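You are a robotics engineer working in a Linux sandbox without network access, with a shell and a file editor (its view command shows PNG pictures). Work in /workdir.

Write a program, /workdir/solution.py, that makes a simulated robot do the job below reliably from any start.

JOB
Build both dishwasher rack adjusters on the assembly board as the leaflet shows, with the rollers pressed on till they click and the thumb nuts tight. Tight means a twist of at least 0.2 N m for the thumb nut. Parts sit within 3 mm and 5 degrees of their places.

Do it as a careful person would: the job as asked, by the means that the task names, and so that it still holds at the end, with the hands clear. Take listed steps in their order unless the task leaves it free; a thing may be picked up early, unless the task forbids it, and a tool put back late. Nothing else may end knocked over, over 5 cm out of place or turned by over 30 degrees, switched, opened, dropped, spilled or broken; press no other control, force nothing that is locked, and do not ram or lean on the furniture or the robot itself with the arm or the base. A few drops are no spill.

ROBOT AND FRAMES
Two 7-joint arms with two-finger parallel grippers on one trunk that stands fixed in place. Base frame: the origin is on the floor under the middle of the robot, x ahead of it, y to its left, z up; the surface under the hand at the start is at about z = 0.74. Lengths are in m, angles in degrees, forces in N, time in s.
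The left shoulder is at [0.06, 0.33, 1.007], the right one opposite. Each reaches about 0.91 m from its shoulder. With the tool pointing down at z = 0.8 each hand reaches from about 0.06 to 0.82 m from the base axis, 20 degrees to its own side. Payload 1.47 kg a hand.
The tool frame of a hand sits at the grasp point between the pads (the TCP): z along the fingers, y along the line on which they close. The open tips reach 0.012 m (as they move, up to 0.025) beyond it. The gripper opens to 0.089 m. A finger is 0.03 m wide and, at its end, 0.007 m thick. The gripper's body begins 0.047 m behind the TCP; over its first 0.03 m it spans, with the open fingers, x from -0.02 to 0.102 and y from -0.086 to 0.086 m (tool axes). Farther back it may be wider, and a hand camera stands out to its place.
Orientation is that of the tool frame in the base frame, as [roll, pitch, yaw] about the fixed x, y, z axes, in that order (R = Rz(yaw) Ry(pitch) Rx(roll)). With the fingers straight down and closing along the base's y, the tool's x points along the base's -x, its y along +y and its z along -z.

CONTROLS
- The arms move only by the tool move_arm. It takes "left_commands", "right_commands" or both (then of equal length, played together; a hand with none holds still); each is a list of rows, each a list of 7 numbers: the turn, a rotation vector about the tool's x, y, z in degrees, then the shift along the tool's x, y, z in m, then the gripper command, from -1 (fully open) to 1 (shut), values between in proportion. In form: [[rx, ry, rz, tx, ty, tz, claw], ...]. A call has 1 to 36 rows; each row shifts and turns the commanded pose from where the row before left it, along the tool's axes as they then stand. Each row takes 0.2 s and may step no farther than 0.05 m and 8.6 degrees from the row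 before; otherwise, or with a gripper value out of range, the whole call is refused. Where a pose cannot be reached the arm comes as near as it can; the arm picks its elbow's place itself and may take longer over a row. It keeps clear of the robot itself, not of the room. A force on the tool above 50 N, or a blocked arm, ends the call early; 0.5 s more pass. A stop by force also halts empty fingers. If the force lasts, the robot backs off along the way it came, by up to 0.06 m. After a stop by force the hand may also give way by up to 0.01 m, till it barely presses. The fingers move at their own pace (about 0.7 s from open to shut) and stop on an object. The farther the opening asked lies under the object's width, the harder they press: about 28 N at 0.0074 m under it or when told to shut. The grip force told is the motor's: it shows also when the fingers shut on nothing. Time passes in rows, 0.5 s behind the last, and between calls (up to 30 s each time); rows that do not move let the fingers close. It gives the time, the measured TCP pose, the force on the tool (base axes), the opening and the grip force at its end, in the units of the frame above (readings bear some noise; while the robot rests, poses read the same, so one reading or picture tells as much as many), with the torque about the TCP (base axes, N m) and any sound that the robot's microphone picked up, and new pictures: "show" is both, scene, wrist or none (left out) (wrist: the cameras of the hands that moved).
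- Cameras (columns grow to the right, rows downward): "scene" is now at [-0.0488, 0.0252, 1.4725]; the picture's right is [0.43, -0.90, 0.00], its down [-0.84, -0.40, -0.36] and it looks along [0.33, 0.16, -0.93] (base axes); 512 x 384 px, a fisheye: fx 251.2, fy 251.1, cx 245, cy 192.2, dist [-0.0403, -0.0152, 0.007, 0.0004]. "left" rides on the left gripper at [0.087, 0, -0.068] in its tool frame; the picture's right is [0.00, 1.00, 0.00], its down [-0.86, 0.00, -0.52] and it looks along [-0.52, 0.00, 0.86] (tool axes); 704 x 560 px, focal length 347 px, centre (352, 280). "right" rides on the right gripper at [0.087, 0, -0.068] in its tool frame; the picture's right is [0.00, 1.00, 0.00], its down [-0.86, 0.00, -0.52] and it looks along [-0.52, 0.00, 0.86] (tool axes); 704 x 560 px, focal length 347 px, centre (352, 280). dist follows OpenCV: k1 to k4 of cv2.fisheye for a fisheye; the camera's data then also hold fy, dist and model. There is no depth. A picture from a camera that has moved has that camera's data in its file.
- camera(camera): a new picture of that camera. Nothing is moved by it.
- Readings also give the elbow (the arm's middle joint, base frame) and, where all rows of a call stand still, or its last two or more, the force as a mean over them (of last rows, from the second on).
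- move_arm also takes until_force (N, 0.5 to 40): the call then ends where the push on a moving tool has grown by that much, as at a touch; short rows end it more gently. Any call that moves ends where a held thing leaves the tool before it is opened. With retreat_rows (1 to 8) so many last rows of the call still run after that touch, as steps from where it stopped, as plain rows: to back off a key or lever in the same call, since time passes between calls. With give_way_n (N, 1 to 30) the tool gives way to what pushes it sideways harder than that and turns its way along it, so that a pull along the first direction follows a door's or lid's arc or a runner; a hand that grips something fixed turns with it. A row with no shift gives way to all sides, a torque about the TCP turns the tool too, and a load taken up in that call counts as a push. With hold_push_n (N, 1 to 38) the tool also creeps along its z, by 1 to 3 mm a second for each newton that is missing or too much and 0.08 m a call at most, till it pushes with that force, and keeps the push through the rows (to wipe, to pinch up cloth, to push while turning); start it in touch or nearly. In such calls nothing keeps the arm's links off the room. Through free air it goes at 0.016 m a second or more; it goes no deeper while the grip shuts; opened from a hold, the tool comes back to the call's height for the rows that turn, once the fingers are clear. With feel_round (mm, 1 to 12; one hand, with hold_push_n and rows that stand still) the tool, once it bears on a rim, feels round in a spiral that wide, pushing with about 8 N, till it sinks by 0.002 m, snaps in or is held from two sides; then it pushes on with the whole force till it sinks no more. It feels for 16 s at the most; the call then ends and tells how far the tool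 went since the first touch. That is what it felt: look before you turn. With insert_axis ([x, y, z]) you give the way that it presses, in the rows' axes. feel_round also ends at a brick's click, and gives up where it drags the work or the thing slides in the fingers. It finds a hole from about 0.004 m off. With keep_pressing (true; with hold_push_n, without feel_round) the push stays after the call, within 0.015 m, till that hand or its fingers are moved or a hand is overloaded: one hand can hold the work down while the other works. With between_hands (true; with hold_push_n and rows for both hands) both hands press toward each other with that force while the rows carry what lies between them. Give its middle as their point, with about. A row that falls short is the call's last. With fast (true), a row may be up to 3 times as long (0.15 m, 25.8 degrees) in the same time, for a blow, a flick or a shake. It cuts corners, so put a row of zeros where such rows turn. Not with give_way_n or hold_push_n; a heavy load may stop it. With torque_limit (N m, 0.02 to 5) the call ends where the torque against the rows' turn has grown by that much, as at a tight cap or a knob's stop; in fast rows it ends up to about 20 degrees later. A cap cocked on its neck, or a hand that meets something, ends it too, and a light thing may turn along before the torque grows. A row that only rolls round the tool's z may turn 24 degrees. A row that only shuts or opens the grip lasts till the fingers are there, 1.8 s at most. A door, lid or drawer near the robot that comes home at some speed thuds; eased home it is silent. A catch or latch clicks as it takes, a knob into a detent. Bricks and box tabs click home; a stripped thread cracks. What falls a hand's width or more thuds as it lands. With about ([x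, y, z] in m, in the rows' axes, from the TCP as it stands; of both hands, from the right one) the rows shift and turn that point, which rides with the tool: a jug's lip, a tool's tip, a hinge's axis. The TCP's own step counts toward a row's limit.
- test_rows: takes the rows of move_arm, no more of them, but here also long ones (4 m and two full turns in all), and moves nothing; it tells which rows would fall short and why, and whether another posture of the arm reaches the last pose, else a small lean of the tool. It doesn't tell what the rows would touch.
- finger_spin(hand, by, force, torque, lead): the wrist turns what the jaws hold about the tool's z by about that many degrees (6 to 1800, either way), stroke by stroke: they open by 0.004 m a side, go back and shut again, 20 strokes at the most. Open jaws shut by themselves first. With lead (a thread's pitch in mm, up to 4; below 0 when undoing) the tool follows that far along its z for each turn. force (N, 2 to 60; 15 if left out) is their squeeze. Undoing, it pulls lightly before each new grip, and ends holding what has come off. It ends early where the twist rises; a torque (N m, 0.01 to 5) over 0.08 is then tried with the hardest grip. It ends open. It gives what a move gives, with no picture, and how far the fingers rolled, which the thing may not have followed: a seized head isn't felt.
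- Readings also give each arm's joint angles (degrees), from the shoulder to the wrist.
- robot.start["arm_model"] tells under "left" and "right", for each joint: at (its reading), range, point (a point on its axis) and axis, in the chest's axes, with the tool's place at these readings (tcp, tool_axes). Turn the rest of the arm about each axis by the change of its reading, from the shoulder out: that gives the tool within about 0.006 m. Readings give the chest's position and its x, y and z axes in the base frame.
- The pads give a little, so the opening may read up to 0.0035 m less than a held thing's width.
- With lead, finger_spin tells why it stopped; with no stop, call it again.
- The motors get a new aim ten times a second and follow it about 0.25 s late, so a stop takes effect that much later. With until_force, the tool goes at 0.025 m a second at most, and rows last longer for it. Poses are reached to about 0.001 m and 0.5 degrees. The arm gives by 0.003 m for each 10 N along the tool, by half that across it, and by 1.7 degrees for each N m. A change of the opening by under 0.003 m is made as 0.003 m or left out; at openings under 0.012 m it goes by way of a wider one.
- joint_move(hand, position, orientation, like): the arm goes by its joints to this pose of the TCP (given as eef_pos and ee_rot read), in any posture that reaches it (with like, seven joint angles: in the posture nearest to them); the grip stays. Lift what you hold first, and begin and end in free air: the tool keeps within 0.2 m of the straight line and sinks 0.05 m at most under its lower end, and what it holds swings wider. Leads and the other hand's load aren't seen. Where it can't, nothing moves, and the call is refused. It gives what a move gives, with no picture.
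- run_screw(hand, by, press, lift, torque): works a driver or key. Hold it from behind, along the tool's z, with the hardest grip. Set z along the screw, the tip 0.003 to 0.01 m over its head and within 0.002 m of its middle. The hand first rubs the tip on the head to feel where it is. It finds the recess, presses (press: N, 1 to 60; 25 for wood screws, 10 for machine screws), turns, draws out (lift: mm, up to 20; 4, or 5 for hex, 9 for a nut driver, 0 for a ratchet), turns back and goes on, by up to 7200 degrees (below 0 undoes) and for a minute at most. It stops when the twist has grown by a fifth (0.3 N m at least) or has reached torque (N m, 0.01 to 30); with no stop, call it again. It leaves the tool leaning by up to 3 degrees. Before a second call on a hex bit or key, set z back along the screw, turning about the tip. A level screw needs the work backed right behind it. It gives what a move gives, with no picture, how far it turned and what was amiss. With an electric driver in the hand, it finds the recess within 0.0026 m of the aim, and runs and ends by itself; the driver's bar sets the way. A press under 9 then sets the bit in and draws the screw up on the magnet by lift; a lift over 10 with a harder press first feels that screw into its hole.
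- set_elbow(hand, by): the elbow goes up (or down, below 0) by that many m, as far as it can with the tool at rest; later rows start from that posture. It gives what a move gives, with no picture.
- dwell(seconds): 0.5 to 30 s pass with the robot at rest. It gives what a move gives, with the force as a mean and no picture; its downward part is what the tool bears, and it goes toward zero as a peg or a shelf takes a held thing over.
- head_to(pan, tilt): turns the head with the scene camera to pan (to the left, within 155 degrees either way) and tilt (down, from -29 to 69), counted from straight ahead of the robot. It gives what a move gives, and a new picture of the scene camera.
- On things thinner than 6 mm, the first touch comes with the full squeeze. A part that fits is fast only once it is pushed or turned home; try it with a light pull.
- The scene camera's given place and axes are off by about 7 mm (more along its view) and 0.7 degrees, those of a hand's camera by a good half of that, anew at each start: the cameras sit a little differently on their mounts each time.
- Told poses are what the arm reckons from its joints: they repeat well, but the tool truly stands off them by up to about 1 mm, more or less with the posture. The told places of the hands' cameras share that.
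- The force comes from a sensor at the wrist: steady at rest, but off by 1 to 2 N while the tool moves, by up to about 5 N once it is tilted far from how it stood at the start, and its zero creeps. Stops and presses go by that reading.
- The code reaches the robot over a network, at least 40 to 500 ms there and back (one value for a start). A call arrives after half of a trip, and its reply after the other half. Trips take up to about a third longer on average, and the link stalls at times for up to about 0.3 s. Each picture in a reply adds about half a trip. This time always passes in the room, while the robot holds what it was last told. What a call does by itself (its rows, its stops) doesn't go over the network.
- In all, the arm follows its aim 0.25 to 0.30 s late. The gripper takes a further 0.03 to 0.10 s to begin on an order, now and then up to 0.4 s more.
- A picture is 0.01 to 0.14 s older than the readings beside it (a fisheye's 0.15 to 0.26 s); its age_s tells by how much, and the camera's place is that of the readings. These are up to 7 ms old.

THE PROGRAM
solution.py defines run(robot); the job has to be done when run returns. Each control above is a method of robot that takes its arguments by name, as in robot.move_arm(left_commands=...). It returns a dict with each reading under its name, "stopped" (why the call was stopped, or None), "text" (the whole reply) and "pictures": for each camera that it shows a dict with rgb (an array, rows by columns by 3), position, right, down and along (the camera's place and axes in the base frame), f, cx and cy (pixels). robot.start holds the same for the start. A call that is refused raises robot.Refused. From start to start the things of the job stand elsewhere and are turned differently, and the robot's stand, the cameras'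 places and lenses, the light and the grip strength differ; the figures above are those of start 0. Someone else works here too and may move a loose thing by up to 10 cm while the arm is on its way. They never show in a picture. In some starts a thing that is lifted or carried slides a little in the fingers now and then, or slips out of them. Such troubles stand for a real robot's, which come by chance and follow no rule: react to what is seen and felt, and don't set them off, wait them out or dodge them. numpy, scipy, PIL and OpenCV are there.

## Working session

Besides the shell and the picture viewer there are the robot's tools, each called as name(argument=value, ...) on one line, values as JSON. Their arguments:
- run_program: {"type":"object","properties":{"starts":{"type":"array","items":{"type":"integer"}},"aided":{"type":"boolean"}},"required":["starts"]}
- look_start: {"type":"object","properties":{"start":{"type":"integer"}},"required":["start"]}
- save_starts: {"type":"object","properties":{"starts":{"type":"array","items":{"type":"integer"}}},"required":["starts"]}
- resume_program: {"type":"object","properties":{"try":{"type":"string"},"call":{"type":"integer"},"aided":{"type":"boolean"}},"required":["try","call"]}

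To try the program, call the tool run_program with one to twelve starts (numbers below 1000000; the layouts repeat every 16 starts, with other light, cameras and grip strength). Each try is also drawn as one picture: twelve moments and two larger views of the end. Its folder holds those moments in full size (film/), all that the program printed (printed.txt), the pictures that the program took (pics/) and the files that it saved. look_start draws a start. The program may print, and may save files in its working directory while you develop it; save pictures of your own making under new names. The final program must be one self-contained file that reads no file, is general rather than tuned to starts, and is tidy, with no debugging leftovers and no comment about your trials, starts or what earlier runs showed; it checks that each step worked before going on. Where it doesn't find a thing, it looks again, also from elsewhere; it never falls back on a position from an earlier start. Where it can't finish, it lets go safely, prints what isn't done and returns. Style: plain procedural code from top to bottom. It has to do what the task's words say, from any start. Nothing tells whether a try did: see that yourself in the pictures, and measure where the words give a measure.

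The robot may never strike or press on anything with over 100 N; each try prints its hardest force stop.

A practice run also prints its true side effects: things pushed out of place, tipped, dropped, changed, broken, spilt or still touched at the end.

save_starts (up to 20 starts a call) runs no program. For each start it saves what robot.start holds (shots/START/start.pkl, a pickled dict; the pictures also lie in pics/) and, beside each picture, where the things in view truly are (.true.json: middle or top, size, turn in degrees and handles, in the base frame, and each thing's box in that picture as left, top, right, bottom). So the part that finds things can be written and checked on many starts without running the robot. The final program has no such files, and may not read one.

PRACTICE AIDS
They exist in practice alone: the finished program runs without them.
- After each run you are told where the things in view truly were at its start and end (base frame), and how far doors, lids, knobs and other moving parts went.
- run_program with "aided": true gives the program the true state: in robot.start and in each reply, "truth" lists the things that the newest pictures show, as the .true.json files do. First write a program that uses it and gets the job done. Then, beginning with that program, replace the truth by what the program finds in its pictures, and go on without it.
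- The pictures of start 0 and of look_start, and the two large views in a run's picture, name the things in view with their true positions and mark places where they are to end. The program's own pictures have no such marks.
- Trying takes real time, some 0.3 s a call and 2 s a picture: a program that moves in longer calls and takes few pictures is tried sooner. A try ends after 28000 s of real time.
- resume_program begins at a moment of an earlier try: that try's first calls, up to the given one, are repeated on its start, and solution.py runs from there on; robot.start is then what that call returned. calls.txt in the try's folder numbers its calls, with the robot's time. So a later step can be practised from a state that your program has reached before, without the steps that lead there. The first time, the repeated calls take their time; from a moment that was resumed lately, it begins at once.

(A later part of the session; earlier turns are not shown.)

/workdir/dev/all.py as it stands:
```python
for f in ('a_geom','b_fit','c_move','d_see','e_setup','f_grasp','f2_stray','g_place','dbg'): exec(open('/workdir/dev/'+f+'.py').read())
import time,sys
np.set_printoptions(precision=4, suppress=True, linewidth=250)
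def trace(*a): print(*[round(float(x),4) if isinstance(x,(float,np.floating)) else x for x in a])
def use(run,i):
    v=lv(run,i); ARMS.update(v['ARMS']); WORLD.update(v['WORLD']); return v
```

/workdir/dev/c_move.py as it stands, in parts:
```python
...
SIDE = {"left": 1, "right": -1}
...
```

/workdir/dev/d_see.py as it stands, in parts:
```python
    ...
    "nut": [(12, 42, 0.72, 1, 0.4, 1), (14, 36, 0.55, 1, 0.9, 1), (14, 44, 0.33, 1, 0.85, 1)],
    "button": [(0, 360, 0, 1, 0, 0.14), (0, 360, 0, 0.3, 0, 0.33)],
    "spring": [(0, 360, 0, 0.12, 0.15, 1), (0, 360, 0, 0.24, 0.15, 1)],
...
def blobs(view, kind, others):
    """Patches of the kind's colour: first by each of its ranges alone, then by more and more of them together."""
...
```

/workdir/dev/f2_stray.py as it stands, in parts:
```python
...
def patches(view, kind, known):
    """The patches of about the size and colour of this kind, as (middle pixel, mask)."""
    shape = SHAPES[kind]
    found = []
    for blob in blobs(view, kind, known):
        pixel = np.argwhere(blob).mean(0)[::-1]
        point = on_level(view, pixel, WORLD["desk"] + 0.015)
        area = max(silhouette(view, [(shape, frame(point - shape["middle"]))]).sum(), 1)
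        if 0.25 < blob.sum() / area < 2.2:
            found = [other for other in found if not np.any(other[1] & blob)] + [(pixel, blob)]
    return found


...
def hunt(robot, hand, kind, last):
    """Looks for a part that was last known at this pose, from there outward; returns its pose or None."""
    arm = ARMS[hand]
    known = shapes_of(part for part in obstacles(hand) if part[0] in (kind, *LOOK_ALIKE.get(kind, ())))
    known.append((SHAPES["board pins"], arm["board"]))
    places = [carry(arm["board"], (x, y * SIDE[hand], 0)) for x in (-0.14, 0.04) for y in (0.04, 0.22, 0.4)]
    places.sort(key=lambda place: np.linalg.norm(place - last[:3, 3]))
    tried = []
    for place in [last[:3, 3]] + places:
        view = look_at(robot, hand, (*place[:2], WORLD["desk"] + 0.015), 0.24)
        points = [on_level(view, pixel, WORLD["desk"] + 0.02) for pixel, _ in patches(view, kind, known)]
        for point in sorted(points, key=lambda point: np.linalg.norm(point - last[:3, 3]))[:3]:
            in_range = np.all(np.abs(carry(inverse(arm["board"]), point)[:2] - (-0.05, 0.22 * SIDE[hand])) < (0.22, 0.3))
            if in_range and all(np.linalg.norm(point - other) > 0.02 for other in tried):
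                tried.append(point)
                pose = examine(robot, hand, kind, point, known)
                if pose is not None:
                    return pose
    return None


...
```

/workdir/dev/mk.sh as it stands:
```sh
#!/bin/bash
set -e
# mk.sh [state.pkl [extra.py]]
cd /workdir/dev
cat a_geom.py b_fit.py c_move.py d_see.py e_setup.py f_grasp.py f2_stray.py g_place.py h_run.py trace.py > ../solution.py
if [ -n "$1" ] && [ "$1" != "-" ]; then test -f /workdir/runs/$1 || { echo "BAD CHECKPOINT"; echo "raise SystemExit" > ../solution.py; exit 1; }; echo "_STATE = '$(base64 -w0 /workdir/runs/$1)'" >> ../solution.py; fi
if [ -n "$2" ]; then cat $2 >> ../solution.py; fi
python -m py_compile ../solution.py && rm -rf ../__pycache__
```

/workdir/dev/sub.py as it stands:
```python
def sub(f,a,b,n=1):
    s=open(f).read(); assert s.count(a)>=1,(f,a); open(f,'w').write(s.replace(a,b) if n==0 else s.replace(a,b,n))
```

View /tmp/s.png

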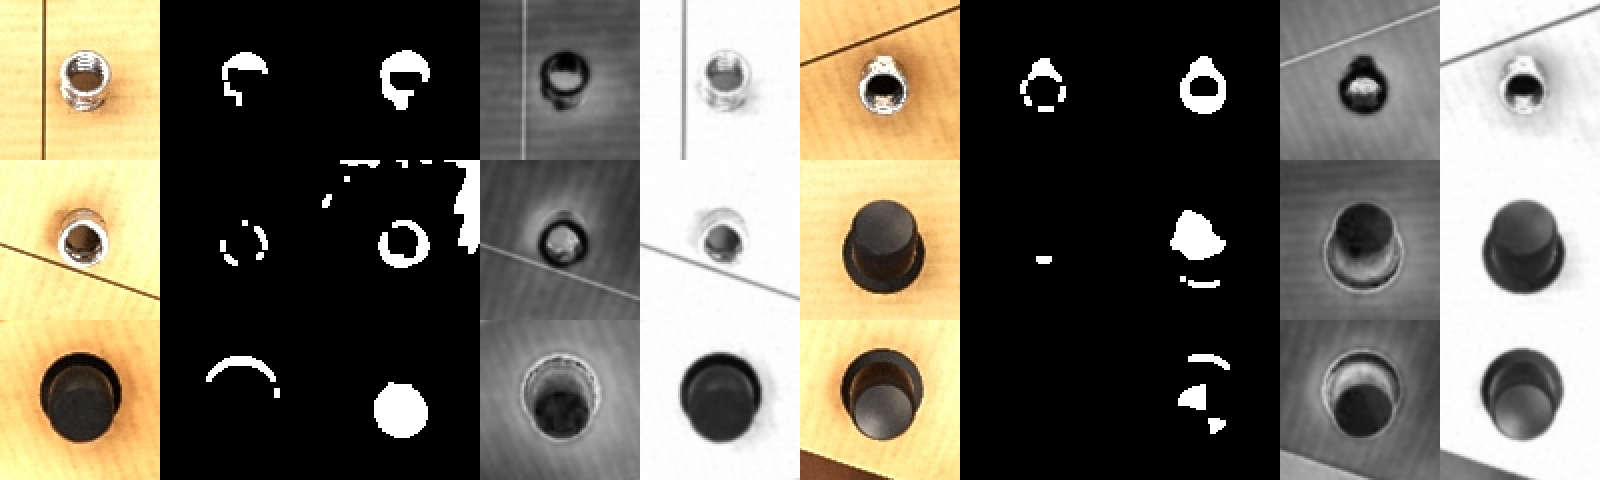

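```bash
cd /workdir/dev; python - <<'E'
from sub import sub
sub('d_see.py','"button": [(0, 360, 0, 1, 0, 0.14), (0, 360, 0, 0.3, 0, 0.33)],','"button": [(0, 360, 0, 1, 0, 0.14), (0, 360, 0, 0.3, 0, 0.33), (340, 420, 0, 1, 0, 0.52)],')
sub('f2_stray.py','''    for blob in blobs(view, kind, known):
        pixel =''','''    for blob in blobs(view, kind, known):
        if kind == "spring":
            blob = cv2.fillConvexPoly(np.uint8(blob), cv2.convexHull(cv2.findNonZero(np.uint8(blob))), 1) > 0
        pixel =''')
E
cat > /tmp/t.py <<'E'
exec(open('/workdir/dev/all.py').read())
_t=trace
def trace(*a):
    if a[0]=='examined': _t(*a)
import re,glob
for d in sorted(glob.glob('/workdir/runs/025_*')):
    hand=None
    for l in open(d+'/trace.txt'):
        w=l.split()
        if '=== drop' in l: hand=w[5]
        if w[3:4]==['examined'] and w[4] in sys.argv[1:]:
            print(d[-7:],w[2],' '.join(w[4:7]),w[-2],'->',end=' ',flush=True)
            vs,pose=ex(d.split('/')[-1],int(w[2][1:]),w[4],hand)
            if pose is None: print('   none')
E
time python /tmp/t.py spring button cover 2>&1 | cut -c1-170
```

```text
start33 p37 spring 3 1.428 0.6579 -> examined spring 3 1.698 [ 0.7075 -0.4505  0.7527] [ 0.7076 -0.4504  0.7448] 0.9437 0.2941
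start33 p72 cover 3 1.7 0.1709 -> examined cover 3 1.7155 [0.6265 0.2148 0.7457] [0.6235 0.2138 0.7437] 0.1422 -2.5295
start34 p74 spring 3 1.467 0.529 -> examined spring 3 1.8377 [ 0.6694 -0.2293  0.7653] [ 0.6695 -0.2288  0.7585] 0.534 9.7184
start34 p78 spring 3 0.8474 174.1 -> examined spring 3 1.1874 [ 0.6214 -0.3518  0.7523] [ 0.6253 -0.3562  0.7507] 87.6788 133.8231
start34 p81 spring 3 0.3297 95.17 -> examined spring 3 0.2371 [ 0.6037 -0.3258  0.7763] [ 0.5786 -0.3421  0.7471] 39.6026 18.5333
   none
start34 p84 spring 3 -0.7572 95.19 -> examined spring 3 -0.5058 [ 0.6498 -0.3496  0.7643] [ 0.6442 -0.3503  0.7555] 95.4444 5.224
   none
start34 p88 spring 3 0.7592 74.45 -> examined spring 3 0.8654 [ 0.6114 -0.3765  0.7843] [ 0.6099 -0.3873  0.7556] 162.0248 -22.7121
   none
start34 p91 spring 3 0.4119 150.5 -> examined spring 3 -0.4306 [ 0.6158 -0.3255  0.7843] [ 0.6155 -0.3254  0.7742] 16.4062 -57.8211
   none
start34 p95 spring 3 0.8982 134.9 ->    none
start34 p100 spring 3 -0.6041 161.2 -> examined spring 3 -0.3919 [ 0.6177 -0.2555  0.7753] [ 0.6198 -0.2572  0.7599] 16.4222 8.3781
   none
start34 p124 button 3 1.32 3.56 -> examined button 3 1.3317 [ 0.609  -0.3836  0.7513] [ 0.6096 -0.385   0.7442] 3.4713 -58.9281
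start34 p150 cover 3 1.723 179 -> examined cover 3 1.716 [0.6591 0.1502 0.7483] [0.6572 0.1496 0.76  ] 0.3769 1.8099
start34 p154 cover 3 1.752 1.039 -> examined cover 3 1.7657 [0.6037 0.3352 0.7453] [0.603  0.3358 0.7437] 1.0463 -89.0105
start37 p24 button 3 1.515 2.894 -> examined button 3 1.5266 [0.6759 0.1813 0.7488] [0.6762 0.183  0.744 ] 2.6459 -2.0471
start37 p58 spring 3 1.018 171.1 -> examined spring 3 1.0619 [ 0.6451 -0.2442  0.7588] [ 0.6406 -0.2411  0.7544] 89.6776 -31.807
start37 p62 spring 2 1.064 123.2 -> examined spring 3 0.974 [ 0.5811 -0.2411  0.7588] [ 0.5833 -0.2418  0.7477] 6.0601 -2.7263
   none
start37 p69 spring 3 1.403 89.01 -> examined spring 3 1.4878 [ 0.6797 -0.325   0.7538] [ 0.685  -0.3271  0.7511] 88.932 158.8867
start37 p73 spring 3 1.58 86.81 -> examined spring 3 1.625 [ 0.674  -0.3108  0.7528] [ 0.6798 -0.3106  0.7505] 87.1552 -169.8738
start37 p77 spring 3 1.572 89.92 -> examined spring 3 1.6212 [ 0.6643 -0.301   0.7538] [ 0.6692 -0.2978  0.7514] 90.0255 -148.2536
start37 p81 spring 3 1.414 178.5 -> examined spring 3 1.7108 [ 0.5926 -0.271   0.7508] [ 0.5928 -0.2709  0.7451] 1.5071 57.7169
start37 p101 cover 3 1.784 169 -> examined cover 3 1.7734 [ 0.663  -0.2425  0.7498] [ 0.6599 -0.2408  0.7619] 11.1286 -46.5254
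start37 p105 cover 3 1.72 0.1063 -> examined cover 3 1.7377 [ 0.6199 -0.3512  0.7468] [ 0.6192 -0.3507  0.7454] 0.2799 -91.0561
start38 p46 spring 3 0.8485 5.586 -> examined spring 3 1.7149 [0.6711 0.111  0.7679] [0.6713 0.1118 0.759 ] 6.182 -49.7258
start38 p105 button 2 -0.169 102.4 -> examined button 3 1.7042 [0.641  0.1498 0.7629] [0.6409 0.1499 0.7593] 1.6756 -90.7582
start39 p24 spring 3 1.683 90.9 -> examined spring 3 1.7194 [0.6896 0.3048 0.7516] [0.695  0.3022 0.749 ] 90.062 168.1027
start39 p28 spring 3 1.643 92.55 -> examined spring 3 1.6706 [0.601  0.349  0.7516] [0.5955 0.3487 0.7496] 92.4855 -18.5814
start39 p32 spring 3 1.5 1.144 -> examined spring 3 1.7746 [0.6955 0.3389 0.7516] [0.6954 0.3386 0.7435] 1.0828 -108.7774
start39 p38 button 3 1.662 2.854 -> examined button 3 1.6914 [0.6446 0.299  0.7476] [0.6446 0.2989 0.7429] 2.8888 -3.3861
start39 p106 cover 3 1.788 0.2596 -> examined cover 3 1.8126 [ 0.6094 -0.1841  0.7456] [ 0.6084 -0.1846  0.7442] 0.2566 13.3898
start42 p37 button 3 1.447 3.997 -> examined button 3 1.4457 [ 0.6299 -0.1421  0.7508] [ 0.6286 -0.1417  0.7479] 2.4003 -102.0888
start42 p41 button 3 1.444 2.885 -> examined button 3 1.5044 [ 0.6067 -0.2035  0.7468] [ 0.6061 -0.2031  0.7439] 1.9909 -134.3377
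start42 p53 spring 2 0.6119 61.57 -> examined spring 3 0.8822 [ 0.6052 -0.0806  0.7608] [ 0.6147 -0.0755  0.7559] 143.6553 -136.5977
   none
start42 p64 spring 3 1.39 171.2 -> examined spring 3 1.3924 [ 0.6406 -0.2615  0.7518] [ 0.6458 -0.2625  0.7484] 73.0432 174.0587
start43 p80 button 3 1.793 179.5 -> examined button 3 1.7798 [0.6252 0.1966 0.7593] [0.6251 0.1968 0.7612] 179.7487 44.3168
start43 p84 button 3 1.497 101.2 -> examined button 3 1.0565 [0.7326 0.1681 0.7463] [0.7358 0.1687 0.7567] 112.3932 -7.3667
start43 p88 button 3 1.622 100.8 -> examined button 3 1.5855 [0.606  0.1962 0.7503] [0.5985 0.1958 0.7535] 100.7766 7.4814
start43 p92 button 3 0.9657 104.8 -> examined button 3 0.9655 [0.815  0.3365 0.7523] [0.8164 0.3409 0.76  ] 122.662 -138.2056
   none
start43 p95 button 2 0.1003 83.94 -> examined button 2 0.3316 [0.6907 0.4511 0.7463] [0.6704 0.4298 0.7539] 108.7201 -44.9633
   none
start43 p120 button 3 0.281 78.16 -> examined button 3 0.19 [0.5522 0.1779 0.7763] [0.5101 0.1758 0.7555] 77.9126 98.1743
   none
start43 p124 button 2 0.1395 85.21 -> examined button 3 -0.283 [0.7166 0.1659 0.7463] [0.7117 0.1663 0.7476] 14.3208 -33.3871
   none
start43 p134 button 2 -0.1148 32.28 -> examined button 3 0.2061 [0.5223 0.2128 0.8063] [0.5293 0.251  0.802 ] 68.2246 59.8521
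   none
start43 p137 button 2 0.4456 80.58 -> examined button 3 0.1247 [0.5628 0.1626 0.7463] [0.5482 0.1988 0.7697] 108.4267 -118.0939
   none
start43 p140 button 3 0.2153 92.9 -> examined button 3 0.1429 [0.5203 0.1782 0.8043] [0.5077 0.1344 0.7972] 104.6619 41.2327
   none
start43 p154 spring 3 1.434 88.43 -> examined spring 3 1.4658 [0.6854 0.0524 0.7673] [0.6855 0.0466 0.7659] 91.0394 102.766
start43 p158 spring 3 1.551 89.83 -> examined spring 3 1.5361 [0.6707 0.192  0.7523] [0.6763 0.1931 0.7501] 90.5081 177.1987
start43 p162 spring 3 1.526 0.7483 -> examined spring 3 1.7731 [0.6907 0.1898 0.7523] [0.6904 0.1899 0.7442] 0.7586 -50.7965
start43 p168 cover 3 1.734 169.3 -> examined cover 3 1.7426 [0.6445 0.1103 0.7483] [0.6426 0.1095 0.759 ] 10.5755 -0.4796
start43 p172 cover 3 1.833 169.9 -> examined cover 3 1.7835 [0.6364 0.112  0.7483] [0.6346 0.1113 0.7588] 10.0865 0.0273
start43 p176 cover 3 1.741 169.5 -> examined cover 3 1.7468 [0.6354 0.1123 0.7483] [0.6335 0.1115 0.7586] 10.6225 -0.0649
start43 p180 cover 3 1.771 161.2 -> examined cover 3 1.7397 [0.6355 0.136  0.7463] [0.6337 0.1358 0.7541] 18.7597 0.9334
start45 p30 button 3 1.342 1.449 -> examined button 3 1.6669 [0.6839 0.1302 0.7636] [0.6834 0.1302 0.759 ] 1.8286 62.6878
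start45 p66 cover 3 1.767 27.2 -> examined cover 3 1.7836 [ 0.6181 -0.1734  0.7446] [ 0.6171 -0.1728  0.7517] 27.2104 -0.1132
start45 p70 cover 3 1.843 0.0842 -> examined cover 3 1.8652 [ 0.6121 -0.2862  0.7446] [ 0.6112 -0.2857  0.7437] 0.0994 -89.8873
real	2m33.542s
user	2m33.458s
sys	0m0.538s
```

```bash
cd /workdir/dev; python - <<'E'
from sub import sub
sub('f2_stray.py','(-0.05, 0.22 * SIDE[hand])) < (0.22, 0.3))','(-0.02, 0.22 * SIDE[hand])) < (0.19, 0.3))')
E
mkdir -p old/v25; cp [a-h]*_*.py old/v25/; ./mk.sh
```

```text
(no output)
```

run_program(starts=[51,61,62,63,64,65,66,68,69,70,71,72])

```text
start 51: the program ran to its end; ended at 1424 s after 753 calls; force stops 0; side effects: none; picture: runs/026_start51/film.png
truly, at the start (base frame, m): assembly board middle [0.692, 0.014, 0.755], turned -90.0 degrees; adjuster carrier middle [0.736, 0.324, 0.762], turned -90.0 degrees; toothed slider middle [0.696, 0.4, 0.751], turned -90.0 degrees; ratchet pawl middle [0.72, 0.243, 0.751], turned -90.0 degrees; button spring middle [0.666, 0.24, 0.749], turned -90.0 degrees; adjuster button middle [0.618, 0.24, 0.752], turned -90.0 degrees; adjuster cover middle [0.582, 0.336, 0.752], turned -90.0 degrees; adjuster carrier middle [0.736, -0.296, 0.762], turned -90.0 degrees; toothed slider middle [0.696, -0.22, 0.751], turned -90.0 degrees; ratchet pawl middle [0.72, -0.376, 0.751], turned -90.0 degrees; button spring middle [0.666, -0.38, 0.749], turned -90.0 degrees; adjuster button middle [0.626, -0.402, 0.752], turned -172.0 degrees; adjuster cover middle [0.582, -0.284, 0.752], turned -90.0 degrees; rail roller middle [0.616, 0.404, 0.752], turned -90.0 degrees; thumb nut middle [0.571, 0.234, 0.756], turned -90.0 degrees; rail roller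 middle [0.551, 0.404, 0.752], turned -90.0 degrees
truly, at the end (base frame, m): assembly board middle [0.691, 0.014, 0.755], turned -89.0 degrees; adjuster carrier middle [0.69, 0.092, 0.778], turned -90.0 degrees; adjuster button middle [0.654, 0.078, 0.784], turned -91.0 degrees; adjuster cover middle [0.674, 0.091, 0.788], turned -90.0 degrees; adjuster carrier middle [0.693, -0.065, 0.778], turned -89.0 degrees; button spring middle [0.657, -0.078, 0.77], turned -79.0 degrees; adjuster cover middle [0.677, -0.065, 0.788], turned -89.0 degrees; rail roller middle [0.741, 0.142, 0.774], turned -118.0 degrees; thumb nut middle [0.715, 0.078, 0.796], turned -138.0 degrees; rail roller middle [0.742, 0.042, 0.774], turned -80.0 degrees; thumb nut middle [0.63, 0.077, 0.796], turned -124.0 degrees; rail roller middle [0.743, -0.014, 0.774], turned -37.0 degrees; teal parts tray middle [0.666, -0.296, 0.747], turned -90.0 degrees; green parts tray middle [0.666, 0.324, 0.747], turned -90.0 degrees; red tea towel middle [0.685, -0.513, 0.76], its own corners [[0.568, -0.518, 0.741], [0.66, -0.553, 0.741], [0.814, -0.462, 0.741], [0.721, -0.543, 0.774]], 17% lying open; green glass cloth middle [0.653, 0.567, 0.764], its own corners [[0.697, 0.61, 0.743], [0.663, 0.505, 0.741], [0.71, 0.522, 0.773], [0.626, 0.677, 0.741]], 20% lying open
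Both adjusters are built.

start 61: the program ran to its end; ended at 1434 s after 730 calls; force stops 0; side effects: none; picture: runs/026_start61/film.png
truly, at the start (base frame, m): assembly board middle [0.692, 0.014, 0.755], turned -90.0 degrees; adjuster carrier middle [0.736, 0.324, 0.762], turned -90.0 degrees; toothed slider middle [0.696, 0.4, 0.751], turned -90.0 degrees; ratchet pawl middle [0.72, 0.243, 0.751], turned -90.0 degrees; button spring middle [0.666, 0.24, 0.749], turned -90.0 degrees; adjuster button middle [0.618, 0.24, 0.752], turned -90.0 degrees; adjuster cover middle [0.582, 0.336, 0.752], turned -90.0 degrees; adjuster carrier middle [0.736, -0.296, 0.762], turned -90.0 degrees; toothed slider middle [0.696, -0.22, 0.751], turned -90.0 degrees; ratchet pawl middle [0.72, -0.376, 0.751], turned -90.0 degrees; button spring middle [0.803, -0.397, 0.749], turned -43.0 degrees; adjuster button middle [0.618, -0.38, 0.752], turned -90.0 degrees; adjuster cover middle [0.582, -0.284, 0.752], turned -90.0 degrees; rail roller middle [0.616, 0.404, 0.752], turned -90.0 degrees; thumb nut middle [0.571, 0.234, 0.756], turned -90.0 degrees; rail roller middle [0.551, 0.404, 0.752], turned -90.0 degrees
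truly, at the end (base frame, m): assembly board middle [0.688, 0.015, 0.755], turned -89.0 degrees; adjuster carrier middle [0.687, 0.092, 0.778], turned -88.0 degrees; adjuster button middle [0.651, 0.078, 0.784], turned -90.0 degrees; adjuster cover middle [0.67, 0.092, 0.788], turned -88.0 degrees; adjuster carrier middle [0.691, -0.063, 0.778], turned -89.0 degrees; adjuster cover middle [0.676, -0.063, 0.788], turned -90.0 degrees; rail roller middle [0.736, 0.143, 0.774], turned -118.0 degrees; thumb nut middle [0.712, 0.079, 0.796], turned -130.0 degrees; rail roller middle [0.739, 0.043, 0.774], turned -77.0 degrees; thumb nut middle [0.627, 0.076, 0.796], turned -121.0 degrees; rail roller middle [0.741, -0.013, 0.774], turned -50.0 degrees; rail roller middle [0.743, -0.113, 0.774], turned -59.0 degrees; teal parts tray middle [0.666, -0.296, 0.747], turned -90.0 degrees; green parts tray middle [0.666, 0.324, 0.747], turned -90.0 degrees; red tea towel middle [0.685, -0.513, 0.76], its own corners [[0.568, -0.518, 0.741], [0.66, -0.553, 0.741], [0.814, -0.462, 0.741], [0.721, -0.543, 0.774]], 17% lying open; green glass cloth middle [0.653, 0.567, 0.764], its own corners [[0.697, 0.61, 0.743], [0.663, 0.505, 0.741], [0.71, 0.522, 0.773], [0.626, 0.677, 0.741]], 20% lying open
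Both adjusters are built.

start 62: the program ran to its end; ended at 1276 s after 676 calls; force stops 0; side effects: none; picture: runs/026_start62/film.png
truly, at the start (base frame, m): assembly board middle [0.692, -0.057, 0.755], turned -90.0 degrees; adjuster carrier middle [0.736, 0.253, 0.762], turned -90.0 degrees; toothed slider middle [0.696, 0.329, 0.751], turned -90.0 degrees; ratchet pawl middle [0.72, 0.172, 0.751], turned -90.0 degrees; button spring middle [0.666, 0.169, 0.749], turned -90.0 degrees; adjuster button middle [0.618, 0.169, 0.752], turned -90.0 degrees; adjuster cover middle [0.582, 0.265, 0.752], turned -90.0 degrees; adjuster carrier middle [0.736, -0.366, 0.762], turned -90.0 degrees; toothed slider middle [0.696, -0.291, 0.751], turned -90.0 degrees; ratchet pawl middle [0.72, -0.447, 0.751], turned -90.0 degrees; button spring middle [0.666, -0.45, 0.749], turned -90.0 degrees; adjuster button middle [0.624, -0.431, 0.752], turned -137.0 degrees; adjuster cover middle [0.582, -0.354, 0.752], turned -90.0 degrees; rail roller middle [0.616, 0.333, 0.752], turned -90.0 degrees; thumb nut middle [0.571, 0.163, 0.756], turned -90.0 degrees; rail roller middle [0.527, 0.351, 0.752], turned 10.0 degrees
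truly, at the end (base frame, m): assembly board middle [0.688, -0.056, 0.755], turned -90.0 degrees; adjuster carrier middle [0.688, 0.022, 0.778], turned -90.0 degrees; adjuster button middle [0.652, 0.009, 0.784], turned -91.0 degrees; adjuster cover middle [0.672, 0.023, 0.788], turned -90.0 degrees; adjuster carrier middle [0.688, -0.133, 0.778], turned -90.0 degrees; adjuster cover middle [0.672, -0.133, 0.788], turned -90.0 degrees; rail roller middle [0.739, 0.072, 0.774], turned -121.0 degrees; thumb nut middle [0.713, 0.008, 0.796], turned -144.0 degrees; rail roller middle [0.738, -0.028, 0.774], turned -21.0 degrees; thumb nut middle [0.628, 0.008, 0.796], turned -124.0 degrees; rail roller middle [0.739, -0.083, 0.774], turned -99.0 degrees; rail roller middle [0.739, -0.183, 0.774], turned -60.0 degrees; teal parts tray middle [0.666, -0.366, 0.747], turned -90.0 degrees; green parts tray middle [0.666, 0.253, 0.747], turned -90.0 degrees; red tea towel middle [0.685, -0.584, 0.76], its own corners [[0.568, -0.589, 0.741], [0.66, -0.624, 0.741], [0.814, -0.533, 0.741], [0.721, -0.614, 0.774]], 17% lying open; green glass cloth middle [0.653, 0.496, 0.764], its own corners [[0.697, 0.539, 0.743], [0.663, 0.435, 0.741], [0.71, 0.451, 0.773], [0.626, 0.606, 0.741]], 20% lying open
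Both adjusters are built.

start 63: the program ran to its end; ended at 1299 s after 677 calls; force stops 0; side effects: none; picture: runs/026_start63/film.png
truly, at the start (base frame, m): assembly board middle [0.692, 0.085, 0.755], turned -90.0 degrees; adjuster carrier middle [0.736, 0.395, 0.762], turned -90.0 degrees; toothed slider middle [0.696, 0.47, 0.751], turned -90.0 degrees; ratchet pawl middle [0.72, 0.314, 0.751], turned -90.0 degrees; button spring middle [0.666, 0.311, 0.749], turned -90.0 degrees; adjuster button middle [0.618, 0.311, 0.752], turned -90.0 degrees; adjuster cover middle [0.582, 0.407, 0.752], turned -90.0 degrees; adjuster carrier middle [0.742, -0.231, 0.762], turned -90.0 degrees; toothed slider middle [0.702, -0.156, 0.751], turned -90.0 degrees; ratchet pawl middle [0.726, -0.312, 0.751], turned -90.0 degrees; button spring middle [0.672, -0.315, 0.749], turned -90.0 degrees; adjuster button middle [0.624, -0.315, 0.752], turned -90.0 degrees; adjuster cover middle [0.588, -0.219, 0.752], turned -90.0 degrees; rail roller middle [0.616, 0.475, 0.752], turned -90.0 degrees; thumb nut middle [0.571, 0.305, 0.756], turned -90.0 degrees; rail roller middle [0.551, 0.475, 0.752], turned -90.0 degrees
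truly, at the end (base frame, m): assembly board middle [0.693, 0.085, 0.755], turned -91.0 degrees; adjuster carrier middle [0.694, 0.163, 0.778], turned -91.0 degrees; adjuster button middle [0.658, 0.15, 0.784], turned -93.0 degrees; adjuster cover middle [0.679, 0.163, 0.788], turned -91.0 degrees; adjuster carrier middle [0.691, 0.007, 0.778], turned -92.0 degrees; button spring middle [0.654, -0.005, 0.77], turned -73.0 degrees; adjuster cover middle [0.674, 0.009, 0.788], turned -92.0 degrees; rail roller middle [0.746, 0.212, 0.774], turned -120.0 degrees; thumb nut middle [0.719, 0.148, 0.796], turned -124.0 degrees; rail roller middle [0.745, 0.112, 0.774], turned -63.0 degrees; thumb nut middle [0.634, 0.15, 0.796], turned -124.0 degrees; rail roller middle [0.743, 0.056, 0.774], turned -51.0 degrees; rail roller middle [0.741, -0.044, 0.774], turned -72.0 degrees; green parts tray middle [0.666, 0.395, 0.747], turned -90.0 degrees; teal parts tray middle [0.672, -0.231, 0.747], turned -90.0 degrees; red tea towel middle [0.685, -0.443, 0.76], its own corners [[0.568, -0.448, 0.741], [0.66, -0.482, 0.741], [0.814, -0.391, 0.741], [0.721, -0.473, 0.774]], 17% lying open
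Both adjusters are built.

start 64: the program ran to its end; ended at 1217 s after 697 calls; force stops 0; side effects: none; picture: runs/026_start64/film.png
truly, at the start (base frame, m): assembly board middle [0.692, 0.014, 0.755], turned -90.0 degrees; adjuster carrier middle [0.736, 0.324, 0.762], turned -90.0 degrees; toothed slider middle [0.696, 0.4, 0.751], turned -90.0 degrees; ratchet pawl middle [0.72, 0.243, 0.751], turned -90.0 degrees; button spring middle [0.666, 0.24, 0.749], turned -90.0 degrees; adjuster button middle [0.618, 0.24, 0.752], turned -90.0 degrees; adjuster cover middle [0.582, 0.336, 0.752], turned -90.0 degrees; adjuster carrier middle [0.736, -0.296, 0.762], turned -90.0 degrees; toothed slider middle [0.696, -0.22, 0.751], turned -90.0 degrees; ratchet pawl middle [0.72, -0.376, 0.751], turned -90.0 degrees; button spring middle [0.666, -0.38, 0.749], turned -90.0 degrees; adjuster button middle [0.618, -0.38, 0.752], turned -90.0 degrees; adjuster cover middle [0.582, -0.284, 0.752], turned -90.0 degrees; rail roller middle [0.616, 0.404, 0.752], turned -90.0 degrees; thumb nut middle [0.571, 0.234, 0.756], turned -90.0 degrees; rail roller middle [0.537, 0.422, 0.752], turned -111.0 degrees
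truly, at the end (base frame, m): assembly board middle [0.693, 0.014, 0.755], turned -90.0 degrees; adjuster carrier middle [0.693, 0.092, 0.778], turned -89.0 degrees; adjuster button middle [0.658, 0.078, 0.784], turned -87.0 degrees; adjuster cover middle [0.677, 0.091, 0.788], turned -90.0 degrees; adjuster carrier middle [0.693, -0.065, 0.778], turned -90.0 degrees; button spring middle [0.658, -0.077, 0.77], turned -76.0 degrees; adjuster cover middle [0.678, -0.064, 0.788], turned -90.0 degrees; rail roller middle [0.743, 0.142, 0.774], turned -119.0 degrees; thumb nut middle [0.718, 0.078, 0.796], turned -135.0 degrees; rail roller middle [0.745, 0.042, 0.774], turned -161.0 degrees; thumb nut middle [0.633, 0.077, 0.796], turned -122.0 degrees; rail roller middle [0.744, -0.015, 0.774], turned -48.0 degrees; rail roller middle [0.744, -0.115, 0.774], turned -60.0 degrees; teal parts tray middle [0.666, -0.296, 0.747], turned -90.0 degrees; green parts tray middle [0.666, 0.324, 0.747], turned -90.0 degrees; red tea towel middle [0.685, -0.513, 0.76], its own corners [[0.568, -0.518, 0.741], [0.66, -0.553, 0.741], [0.814, -0.462, 0.741], [0.721, -0.543, 0.774]], 17% lying open
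Both adjusters are built.

start 65: the program ran to its end; ended at 1235 s after 686 calls; force stops 0; side effects: none; picture: runs/026_start65/film.png
truly, at the start (base frame, m): assembly board middle [0.727, -0.092, 0.755], turned -90.0 degrees; adjuster carrier middle [0.771, 0.218, 0.762], turned -90.0 degrees; toothed slider middle [0.731, 0.294, 0.751], turned -90.0 degrees; ratchet pawl middle [0.755, 0.137, 0.751], turned -90.0 degrees; button spring middle [0.701, 0.134, 0.749], turned -90.0 degrees; adjuster button middle [0.653, 0.134, 0.752], turned -90.0 degrees; adjuster cover middle [0.617, 0.23, 0.752], turned -90.0 degrees; adjuster carrier middle [0.771, -0.402, 0.762], turned -90.0 degrees; toothed slider middle [0.731, -0.326, 0.751], turned -90.0 degrees; ratchet pawl middle [0.755, -0.482, 0.751], turned -90.0 degrees; button spring middle [0.701, -0.486, 0.749], turned -90.0 degrees; adjuster button middle [0.653, -0.486, 0.752], turned -90.0 degrees; adjuster cover middle [0.617, -0.39, 0.752], turned -90.0 degrees; rail roller middle [0.651, 0.298, 0.752], turned -90.0 degrees; thumb nut middle [0.606, 0.128, 0.756], turned -90.0 degrees; rail roller middle [0.586, 0.298, 0.752], turned -90.0 degrees
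truly, at the end (base frame, m): assembly board middle [0.72, -0.09, 0.755], turned -90.0 degrees; adjuster carrier middle [0.721, -0.011, 0.778], turned -91.0 degrees; adjuster button middle [0.685, -0.023, 0.784], turned -84.0 degrees; adjuster cover middle [0.705, -0.01, 0.788], turned -91.0 degrees; adjuster carrier middle [0.72, -0.167, 0.778], turned -90.0 degrees; adjuster cover middle [0.704, -0.167, 0.788], turned -90.0 degrees; rail roller middle [0.771, -0.062, 0.774], turned -120.0 degrees; thumb nut middle [0.745, -0.025, 0.796], turned -140.0 degrees; rail roller middle [0.772, 0.038, 0.774], turned -99.0 degrees; thumb nut middle [0.66, -0.024, 0.796], turned -134.0 degrees; rail roller middle [0.771, -0.117, 0.774], turned -50.0 degrees; rail roller middle [0.771, -0.217, 0.774], turned -53.0 degrees; green parts tray middle [0.701, 0.218, 0.747], turned -90.0 degrees; teal parts tray middle [0.701, -0.402, 0.747], turned -90.0 degrees; red tea towel middle [0.721, -0.619, 0.76], its own corners [[0.604, -0.624, 0.741], [0.695, -0.659, 0.741], [0.849, -0.568, 0.741], [0.756, -0.649, 0.774]], 17% lying open; green glass cloth middle [0.688, 0.46, 0.764], its own corners [[0.733, 0.504, 0.743], [0.699, 0.399, 0.741], [0.745, 0.416, 0.773], [0.661, 0.571, 0.741]], 20% lying open
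Both adjusters are built.

start 66: the program ran to its end; ended at 1234 s after 675 calls; force stops 0; side effects: none; picture: runs/026_start66/film.png
truly, at the start (base frame, m): assembly board middle [0.692, 0.014, 0.755], turned -90.0 degrees; adjuster carrier middle [0.736, 0.337, 0.762], turned -89.0 degrees; toothed slider middle [0.695, 0.412, 0.751], turned -89.0 degrees; ratchet pawl middle [0.722, 0.256, 0.751], turned -89.0 degrees; button spring middle [0.668, 0.252, 0.749], turned -89.0 degrees; adjuster button middle [0.62, 0.251, 0.752], turned -89.0 degrees; adjuster cover middle [0.582, 0.347, 0.752], turned -89.0 degrees; adjuster carrier middle [0.736, -0.303, 0.762], turned -91.0 degrees; toothed slider middle [0.697, -0.226, 0.751], turned -91.0 degrees; ratchet pawl middle [0.719, -0.383, 0.751], turned -91.0 degrees; button spring middle [0.665, -0.385, 0.749], turned -91.0 degrees; adjuster button middle [0.617, -0.385, 0.752], turned -91.0 degrees; adjuster cover middle [0.582, -0.288, 0.752], turned -91.0 degrees; rail roller middle [0.615, 0.415, 0.752], turned -89.0 degrees; thumb nut middle [0.573, 0.245, 0.756], turned -89.0 degrees; rail roller middle [0.55, 0.414, 0.752], turned -89.0 degrees
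truly, at the end (base frame, m): assembly board middle [0.69, 0.014, 0.755], turned -89.0 degrees; adjuster carrier middle [0.688, 0.091, 0.778], turned -89.0 degrees; adjuster button middle [0.652, 0.078, 0.784], turned -89.0 degrees; adjuster cover middle [0.671, 0.092, 0.788], turned -89.0 degrees; adjuster carrier middle [0.692, -0.064, 0.778], turned -88.0 degrees; adjuster cover middle [0.676, -0.065, 0.788], turned -89.0 degrees; rail roller middle [0.738, 0.142, 0.774], turned -114.0 degrees; thumb nut middle [0.713, 0.078, 0.796], turned -124.0 degrees; rail roller middle [0.74, 0.042, 0.774], turned -77.0 degrees; thumb nut middle [0.628, 0.076, 0.796], turned -121.0 degrees; rail roller middle [0.741, -0.012, 0.774], turned -49.0 degrees; green parts tray middle [0.666, 0.336, 0.747], turned -89.0 degrees; teal parts tray middle [0.666, -0.302, 0.747], turned -91.0 degrees; red tea towel middle [0.685, -0.513, 0.76], its own corners [[0.568, -0.518, 0.741], [0.66, -0.553, 0.741], [0.814, -0.462, 0.741], [0.721, -0.543, 0.774]], 17% lying open; green glass cloth middle [0.653, 0.567, 0.764], its own corners [[0.697, 0.61, 0.743], [0.663, 0.505, 0.741], [0.71, 0.522, 0.773], [0.626, 0.677, 0.741]], 20% lying open
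Both adjusters are built.

start 68: the program ran to its end; ended at 1333 s after 668 calls; force stops 0; side effects: none; picture: runs/026_start68/film.png
truly, at the start (base frame, m): assembly board middle [0.692, 0.014, 0.755], turned -90.0 degrees; adjuster carrier middle [0.736, 0.324, 0.762], turned -90.0 degrees; toothed slider middle [0.696, 0.4, 0.751], turned -90.0 degrees; ratchet pawl middle [0.72, 0.243, 0.751], turned -90.0 degrees; button spring middle [0.666, 0.24, 0.749], turned -90.0 degrees; adjuster button middle [0.618, 0.24, 0.752], turned -90.0 degrees; adjuster cover middle [0.582, 0.336, 0.752], turned -90.0 degrees; adjuster carrier middle [0.736, -0.296, 0.762], turned -90.0 degrees; toothed slider middle [0.696, -0.22, 0.751], turned -90.0 degrees; ratchet pawl middle [0.72, -0.376, 0.751], turned -90.0 degrees; button spring middle [0.527, -0.404, 0.749], turned -68.0 degrees; adjuster button middle [0.618, -0.38, 0.752], turned -90.0 degrees; adjuster cover middle [0.582, -0.284, 0.752], turned -90.0 degrees; rail roller middle [0.616, 0.404, 0.752], turned -90.0 degrees; thumb nut middle [0.571, 0.234, 0.756], turned -90.0 degrees; rail roller middle [0.551, 0.404, 0.752], turned -90.0 degrees
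truly, at the end (base frame, m): assembly board middle [0.688, 0.015, 0.755], turned -89.0 degrees; adjuster carrier middle [0.686, 0.093, 0.778], turned -89.0 degrees; adjuster button middle [0.65, 0.08, 0.784], turned -90.0 degrees; adjuster cover middle [0.671, 0.093, 0.788], turned -90.0 degrees; adjuster carrier middle [0.69, -0.063, 0.778], turned -89.0 degrees; adjuster cover middle [0.673, -0.063, 0.788], turned -88.0 degrees; rail roller middle [0.737, 0.144, 0.774], turned -119.0 degrees; thumb nut middle [0.711, 0.079, 0.796], turned -127.0 degrees; rail roller middle [0.738, 0.044, 0.774], turned -80.0 degrees; thumb nut middle [0.626, 0.079, 0.796], turned -130.0 degrees; rail roller middle [0.739, -0.012, 0.774], turned -45.0 degrees; rail roller middle [0.742, -0.112, 0.774], turned -59.0 degrees; green parts tray middle [0.666, 0.324, 0.747], turned -90.0 degrees; teal parts tray middle [0.666, -0.296, 0.747], turned -90.0 degrees; red tea towel middle [0.685, -0.513, 0.76], its own corners [[0.568, -0.518, 0.741], [0.66, -0.553, 0.741], [0.814, -0.462, 0.741], [0.721, -0.543, 0.774]], 17% lying open; green glass cloth middle [0.653, 0.567, 0.764], its own corners [[0.697, 0.61, 0.743], [0.663, 0.505, 0.741], [0.71, 0.522, 0.773], [0.626, 0.677, 0.741]], 20% lying open
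Both adjusters are built.

start 69: the program ran to its end; ended at 1373 s after 682 calls; force stops 0; side effects: none; picture: runs/026_start69/film.png
truly, at the start (base frame, m): assembly board middle [0.727, -0.021, 0.755], turned -90.0 degrees; adjuster carrier middle [0.771, 0.288, 0.762], turned -90.0 degrees; toothed slider middle [0.731, 0.364, 0.751], turned -90.0 degrees; ratchet pawl middle [0.755, 0.208, 0.751], turned -90.0 degrees; button spring middle [0.701, 0.204, 0.749], turned -90.0 degrees; adjuster button middle [0.653, 0.204, 0.752], turned -90.0 degrees; adjuster cover middle [0.617, 0.3, 0.752], turned -90.0 degrees; adjuster carrier middle [0.771, -0.331, 0.762], turned -90.0 degrees; toothed slider middle [0.731, -0.255, 0.751], turned -90.0 degrees; ratchet pawl middle [0.755, -0.412, 0.751], turned -90.0 degrees; adjuster button middle [0.653, -0.415, 0.752], turned -90.0 degrees; adjuster cover middle [0.617, -0.319, 0.752], turned -90.0 degrees; rail roller middle [0.651, 0.368, 0.752], turned -90.0 degrees; thumb nut middle [0.606, 0.198, 0.756], turned -90.0 degrees; rail roller middle [0.586, 0.368, 0.752], turned -90.0 degrees; thumb nut middle [0.569, 0.232, 0.756], turned -90.0 degrees
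truly, at the end (base frame, m): assembly board middle [0.727, -0.022, 0.755], turned -89.0 degrees; adjuster carrier middle [0.727, 0.055, 0.778], turned -89.0 degrees; adjuster button middle [0.691, 0.042, 0.784], turned -87.0 degrees; adjuster cover middle [0.711, 0.056, 0.788], turned -89.0 degrees; adjuster carrier middle [0.728, -0.099, 0.778], turned -89.0 degrees; adjuster cover middle [0.712, -0.1, 0.788], turned -89.0 degrees; rail roller middle [0.777, 0.106, 0.774], turned -108.0 degrees; thumb nut middle [0.752, 0.042, 0.796], turned -146.0 degrees; rail roller middle [0.779, 0.006, 0.774], turned -129.0 degrees; thumb nut middle [0.667, 0.04, 0.796], turned -123.0 degrees; rail roller middle [0.778, -0.049, 0.774], turned -97.0 degrees; teal parts tray middle [0.701, -0.331, 0.747], turned -90.0 degrees; green parts tray middle [0.701, 0.288, 0.747], turned -90.0 degrees; red tea towel middle [0.721, -0.549, 0.76], its own corners [[0.604, -0.554, 0.741], [0.695, -0.588, 0.741], [0.849, -0.497, 0.741], [0.756, -0.579, 0.774]], 17% lying open; green glass cloth middle [0.688, 0.531, 0.764], its own corners [[0.733, 0.575, 0.743], [0.699, 0.47, 0.741], [0.745, 0.487, 0.773], [0.661, 0.642, 0.741]], 20% lying open
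Both adjusters are built.

start 70: the program ran to its end; ended at 1122 s after 656 calls; force stops 0; side effects: none; picture: runs/026_start70/film.png
truly, at the start (base frame, m): assembly board middle [0.692, 0.014, 0.755], turned -90.0 degrees; adjuster carrier middle [0.74, 0.331, 0.762], turned -89.0 degrees; toothed slider middle [0.699, 0.406, 0.751], turned -89.0 degrees; ratchet pawl middle [0.725, 0.25, 0.751], turned -89.0 degrees; button spring middle [0.672, 0.245, 0.749], turned -89.0 degrees; adjuster button middle [0.624, 0.245, 0.752], turned -89.0 degrees; adjuster cover middle [0.586, 0.34, 0.752], turned -89.0 degrees; adjuster carrier middle [0.736, -0.296, 0.762], turned -90.0 degrees; toothed slider middle [0.696, -0.22, 0.751], turned -90.0 degrees; ratchet pawl middle [0.72, -0.376, 0.751], turned -90.0 degrees; button spring middle [0.666, -0.38, 0.749], turned -90.0 degrees; adjuster button middle [0.618, -0.38, 0.752], turned -90.0 degrees; adjuster cover middle [0.582, -0.284, 0.752], turned -90.0 degrees; rail roller middle [0.619, 0.409, 0.752], turned -89.0 degrees; thumb nut middle [0.577, 0.238, 0.756], turned -89.0 degrees; rail roller middle [0.554, 0.408, 0.752], turned -89.0 degrees
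truly, at the end (base frame, m): assembly board middle [0.69, 0.014, 0.755], turned -89.0 degrees; adjuster carrier middle [0.689, 0.091, 0.778], turned -89.0 degrees; adjuster button middle [0.654, 0.077, 0.784], turned -88.0 degrees; adjuster cover middle [0.673, 0.091, 0.788], turned -90.0 degrees; adjuster carrier middle [0.691, -0.065, 0.778], turned -90.0 degrees; adjuster cover middle [0.676, -0.065, 0.788], turned -90.0 degrees; rail roller middle [0.739, 0.142, 0.774], turned -116.0 degrees; thumb nut middle [0.714, 0.077, 0.796], turned -137.0 degrees; rail roller middle [0.741, 0.042, 0.774], turned -78.0 degrees; thumb nut middle [0.629, 0.076, 0.796], turned -123.0 degrees; rail roller middle [0.742, -0.014, 0.774], turned -49.0 degrees; rail roller middle [0.743, -0.114, 0.774], turned -60.0 degrees; teal parts tray middle [0.666, -0.296, 0.747], turned -90.0 degrees; green parts tray middle [0.67, 0.329, 0.747], turned -89.0 degrees; red tea towel middle [0.685, -0.513, 0.76], its own corners [[0.568, -0.518, 0.741], [0.66, -0.553, 0.741], [0.814, -0.462, 0.741], [0.721, -0.543, 0.774]], 17% lying open; green glass cloth middle [0.653, 0.567, 0.764], its own corners [[0.697, 0.61, 0.743], [0.663, 0.505, 0.741], [0.71, 0.522, 0.773], [0.626, 0.677, 0.741]], 20% lying open
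Both adjusters are built.

start 71: the program ran to its end; ended at 1475 s after 718 calls; force stops 0; side effects: none; picture: runs/026_start71/film.png
truly, at the start (base frame, m): assembly board middle [0.692, 0.085, 0.755], turned -90.0 degrees; adjuster carrier middle [0.742, 0.394, 0.762], turned -90.0 degrees; toothed slider middle [0.703, 0.47, 0.751], turned -90.0 degrees; ratchet pawl middle [0.726, 0.313, 0.751], turned -90.0 degrees; button spring middle [0.672, 0.31, 0.749], turned -90.0 degrees; adjuster button middle [0.624, 0.31, 0.752], turned -90.0 degrees; adjuster cover middle [0.588, 0.407, 0.752], turned -90.0 degrees; adjuster carrier middle [0.741, -0.224, 0.762], turned -88.0 degrees; toothed slider middle [0.699, -0.15, 0.751], turned -88.0 degrees; ratchet pawl middle [0.822, -0.322, 0.751], turned -136.0 degrees; button spring middle [0.67, -0.325, 0.749], turned -28.0 degrees; adjuster button middle [0.625, -0.312, 0.752], turned -88.0 degrees; adjuster cover middle [0.587, -0.217, 0.752], turned -88.0 degrees; rail roller middle [0.623, 0.474, 0.752], turned -90.0 degrees; thumb nut middle [0.577, 0.305, 0.756], turned -90.0 degrees; rail roller middle [0.558, 0.475, 0.752], turned -90.0 degrees
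truly, at the end (base frame, m): assembly board middle [0.687, 0.086, 0.755], turned -91.0 degrees; adjuster carrier middle [0.689, 0.164, 0.778], turned -91.0 degrees; adjuster button middle [0.653, 0.151, 0.784], turned -89.0 degrees; adjuster cover middle [0.673, 0.165, 0.788], turned -91.0 degrees; adjuster carrier middle [0.686, 0.008, 0.778], turned -91.0 degrees; adjuster cover middle [0.67, 0.009, 0.788], turned -91.0 degrees; rail roller middle [0.741, 0.213, 0.774], turned -121.0 degrees; thumb nut middle [0.714, 0.15, 0.796], turned -133.0 degrees; rail roller middle [0.739, 0.113, 0.774], turned -62.0 degrees; thumb nut middle [0.629, 0.151, 0.796], turned -131.0 degrees; rail roller middle [0.738, 0.057, 0.774], turned -49.0 degrees; rail roller middle [0.736, -0.043, 0.774], turned -69.0 degrees; teal parts tray middle [0.67, -0.226, 0.747], turned -88.0 degrees; green parts tray middle [0.673, 0.394, 0.747], turned -90.0 degrees; green glass cloth middle [0.653, 0.637, 0.764], its own corners [[0.697, 0.681, 0.743], [0.663, 0.576, 0.741], [0.71, 0.593, 0.773], [0.626, 0.748, 0.741]], 20% lying open; red tea towel middle [0.685, -0.443, 0.76], its own corners [[0.568, -0.448, 0.741], [0.66, -0.482, 0.741], [0.814, -0.391, 0.741], [0.721, -0.473, 0.774]], 17% lying open
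Both adjusters are built.

start 72: the program ran to its end; ended at 1215 s after 696 calls; force stops 0; side effects: none; picture: runs/026_start72/film.png
truly, at the start (base frame, m): assembly board middle [0.692, 0.085, 0.755], turned -90.0 degrees; adjuster carrier middle [0.745, 0.404, 0.762], turned -90.0 degrees; toothed slider middle [0.705, 0.48, 0.751], turned -90.0 degrees; ratchet pawl middle [0.728, 0.324, 0.751], turned -90.0 degrees; button spring middle [0.674, 0.321, 0.749], turned -90.0 degrees; adjuster button middle [0.626, 0.321, 0.752], turned -90.0 degrees; adjuster cover middle [0.591, 0.417, 0.752], turned -90.0 degrees; adjuster carrier middle [0.736, -0.225, 0.762], turned -90.0 degrees; toothed slider middle [0.696, -0.149, 0.751], turned -90.0 degrees; ratchet pawl middle [0.72, -0.306, 0.751], turned -90.0 degrees; button spring middle [0.666, -0.309, 0.749], turned -90.0 degrees; adjuster button middle [0.618, -0.309, 0.752], turned -90.0 degrees; adjuster cover middle [0.582, -0.213, 0.752], turned -90.0 degrees; rail roller middle [0.625, 0.485, 0.752], turned -90.0 degrees; thumb nut middle [0.579, 0.315, 0.756], turned -90.0 degrees; rail roller middle [0.56, 0.485, 0.752], turned -90.0 degrees
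truly, at the end (base frame, m): assembly board middle [0.693, 0.086, 0.755], turned -91.0 degrees; adjuster carrier middle [0.694, 0.163, 0.778], turned -90.0 degrees; adjuster button middle [0.658, 0.151, 0.784], turned -90.0 degrees; adjuster cover middle [0.679, 0.163, 0.788], turned -91.0 degrees; adjuster carrier middle [0.693, 0.007, 0.778], turned -91.0 degrees; adjuster cover middle [0.676, 0.008, 0.788], turned -91.0 degrees; rail roller middle [0.745, 0.213, 0.774], turned -120.0 degrees; thumb nut middle [0.719, 0.149, 0.796], turned -125.0 degrees; rail roller middle [0.745, 0.113, 0.774], turned -61.0 degrees; thumb nut middle [0.634, 0.149, 0.796], turned -123.0 degrees; rail roller middle [0.745, 0.056, 0.774], turned -50.0 degrees; rail roller middle [0.743, -0.044, 0.774], turned -72.0 degrees; teal parts tray middle [0.666, -0.225, 0.747], turned -90.0 degrees; green parts tray middle [0.675, 0.405, 0.747], turned -90.0 degrees; red tea towel middle [0.685, -0.443, 0.76], its own corners [[0.568, -0.448, 0.741], [0.66, -0.482, 0.741], [0.814, -0.391, 0.741], [0.721, -0.473, 0.774]], 17% lying open; green glass cloth middle [0.653, 0.637, 0.764], its own corners [[0.697, 0.681, 0.743], [0.663, 0.576, 0.741], [0.71, 0.593, 0.773], [0.626, 0.748, 0.741]], 20% lying open
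Both adjusters are built.
```

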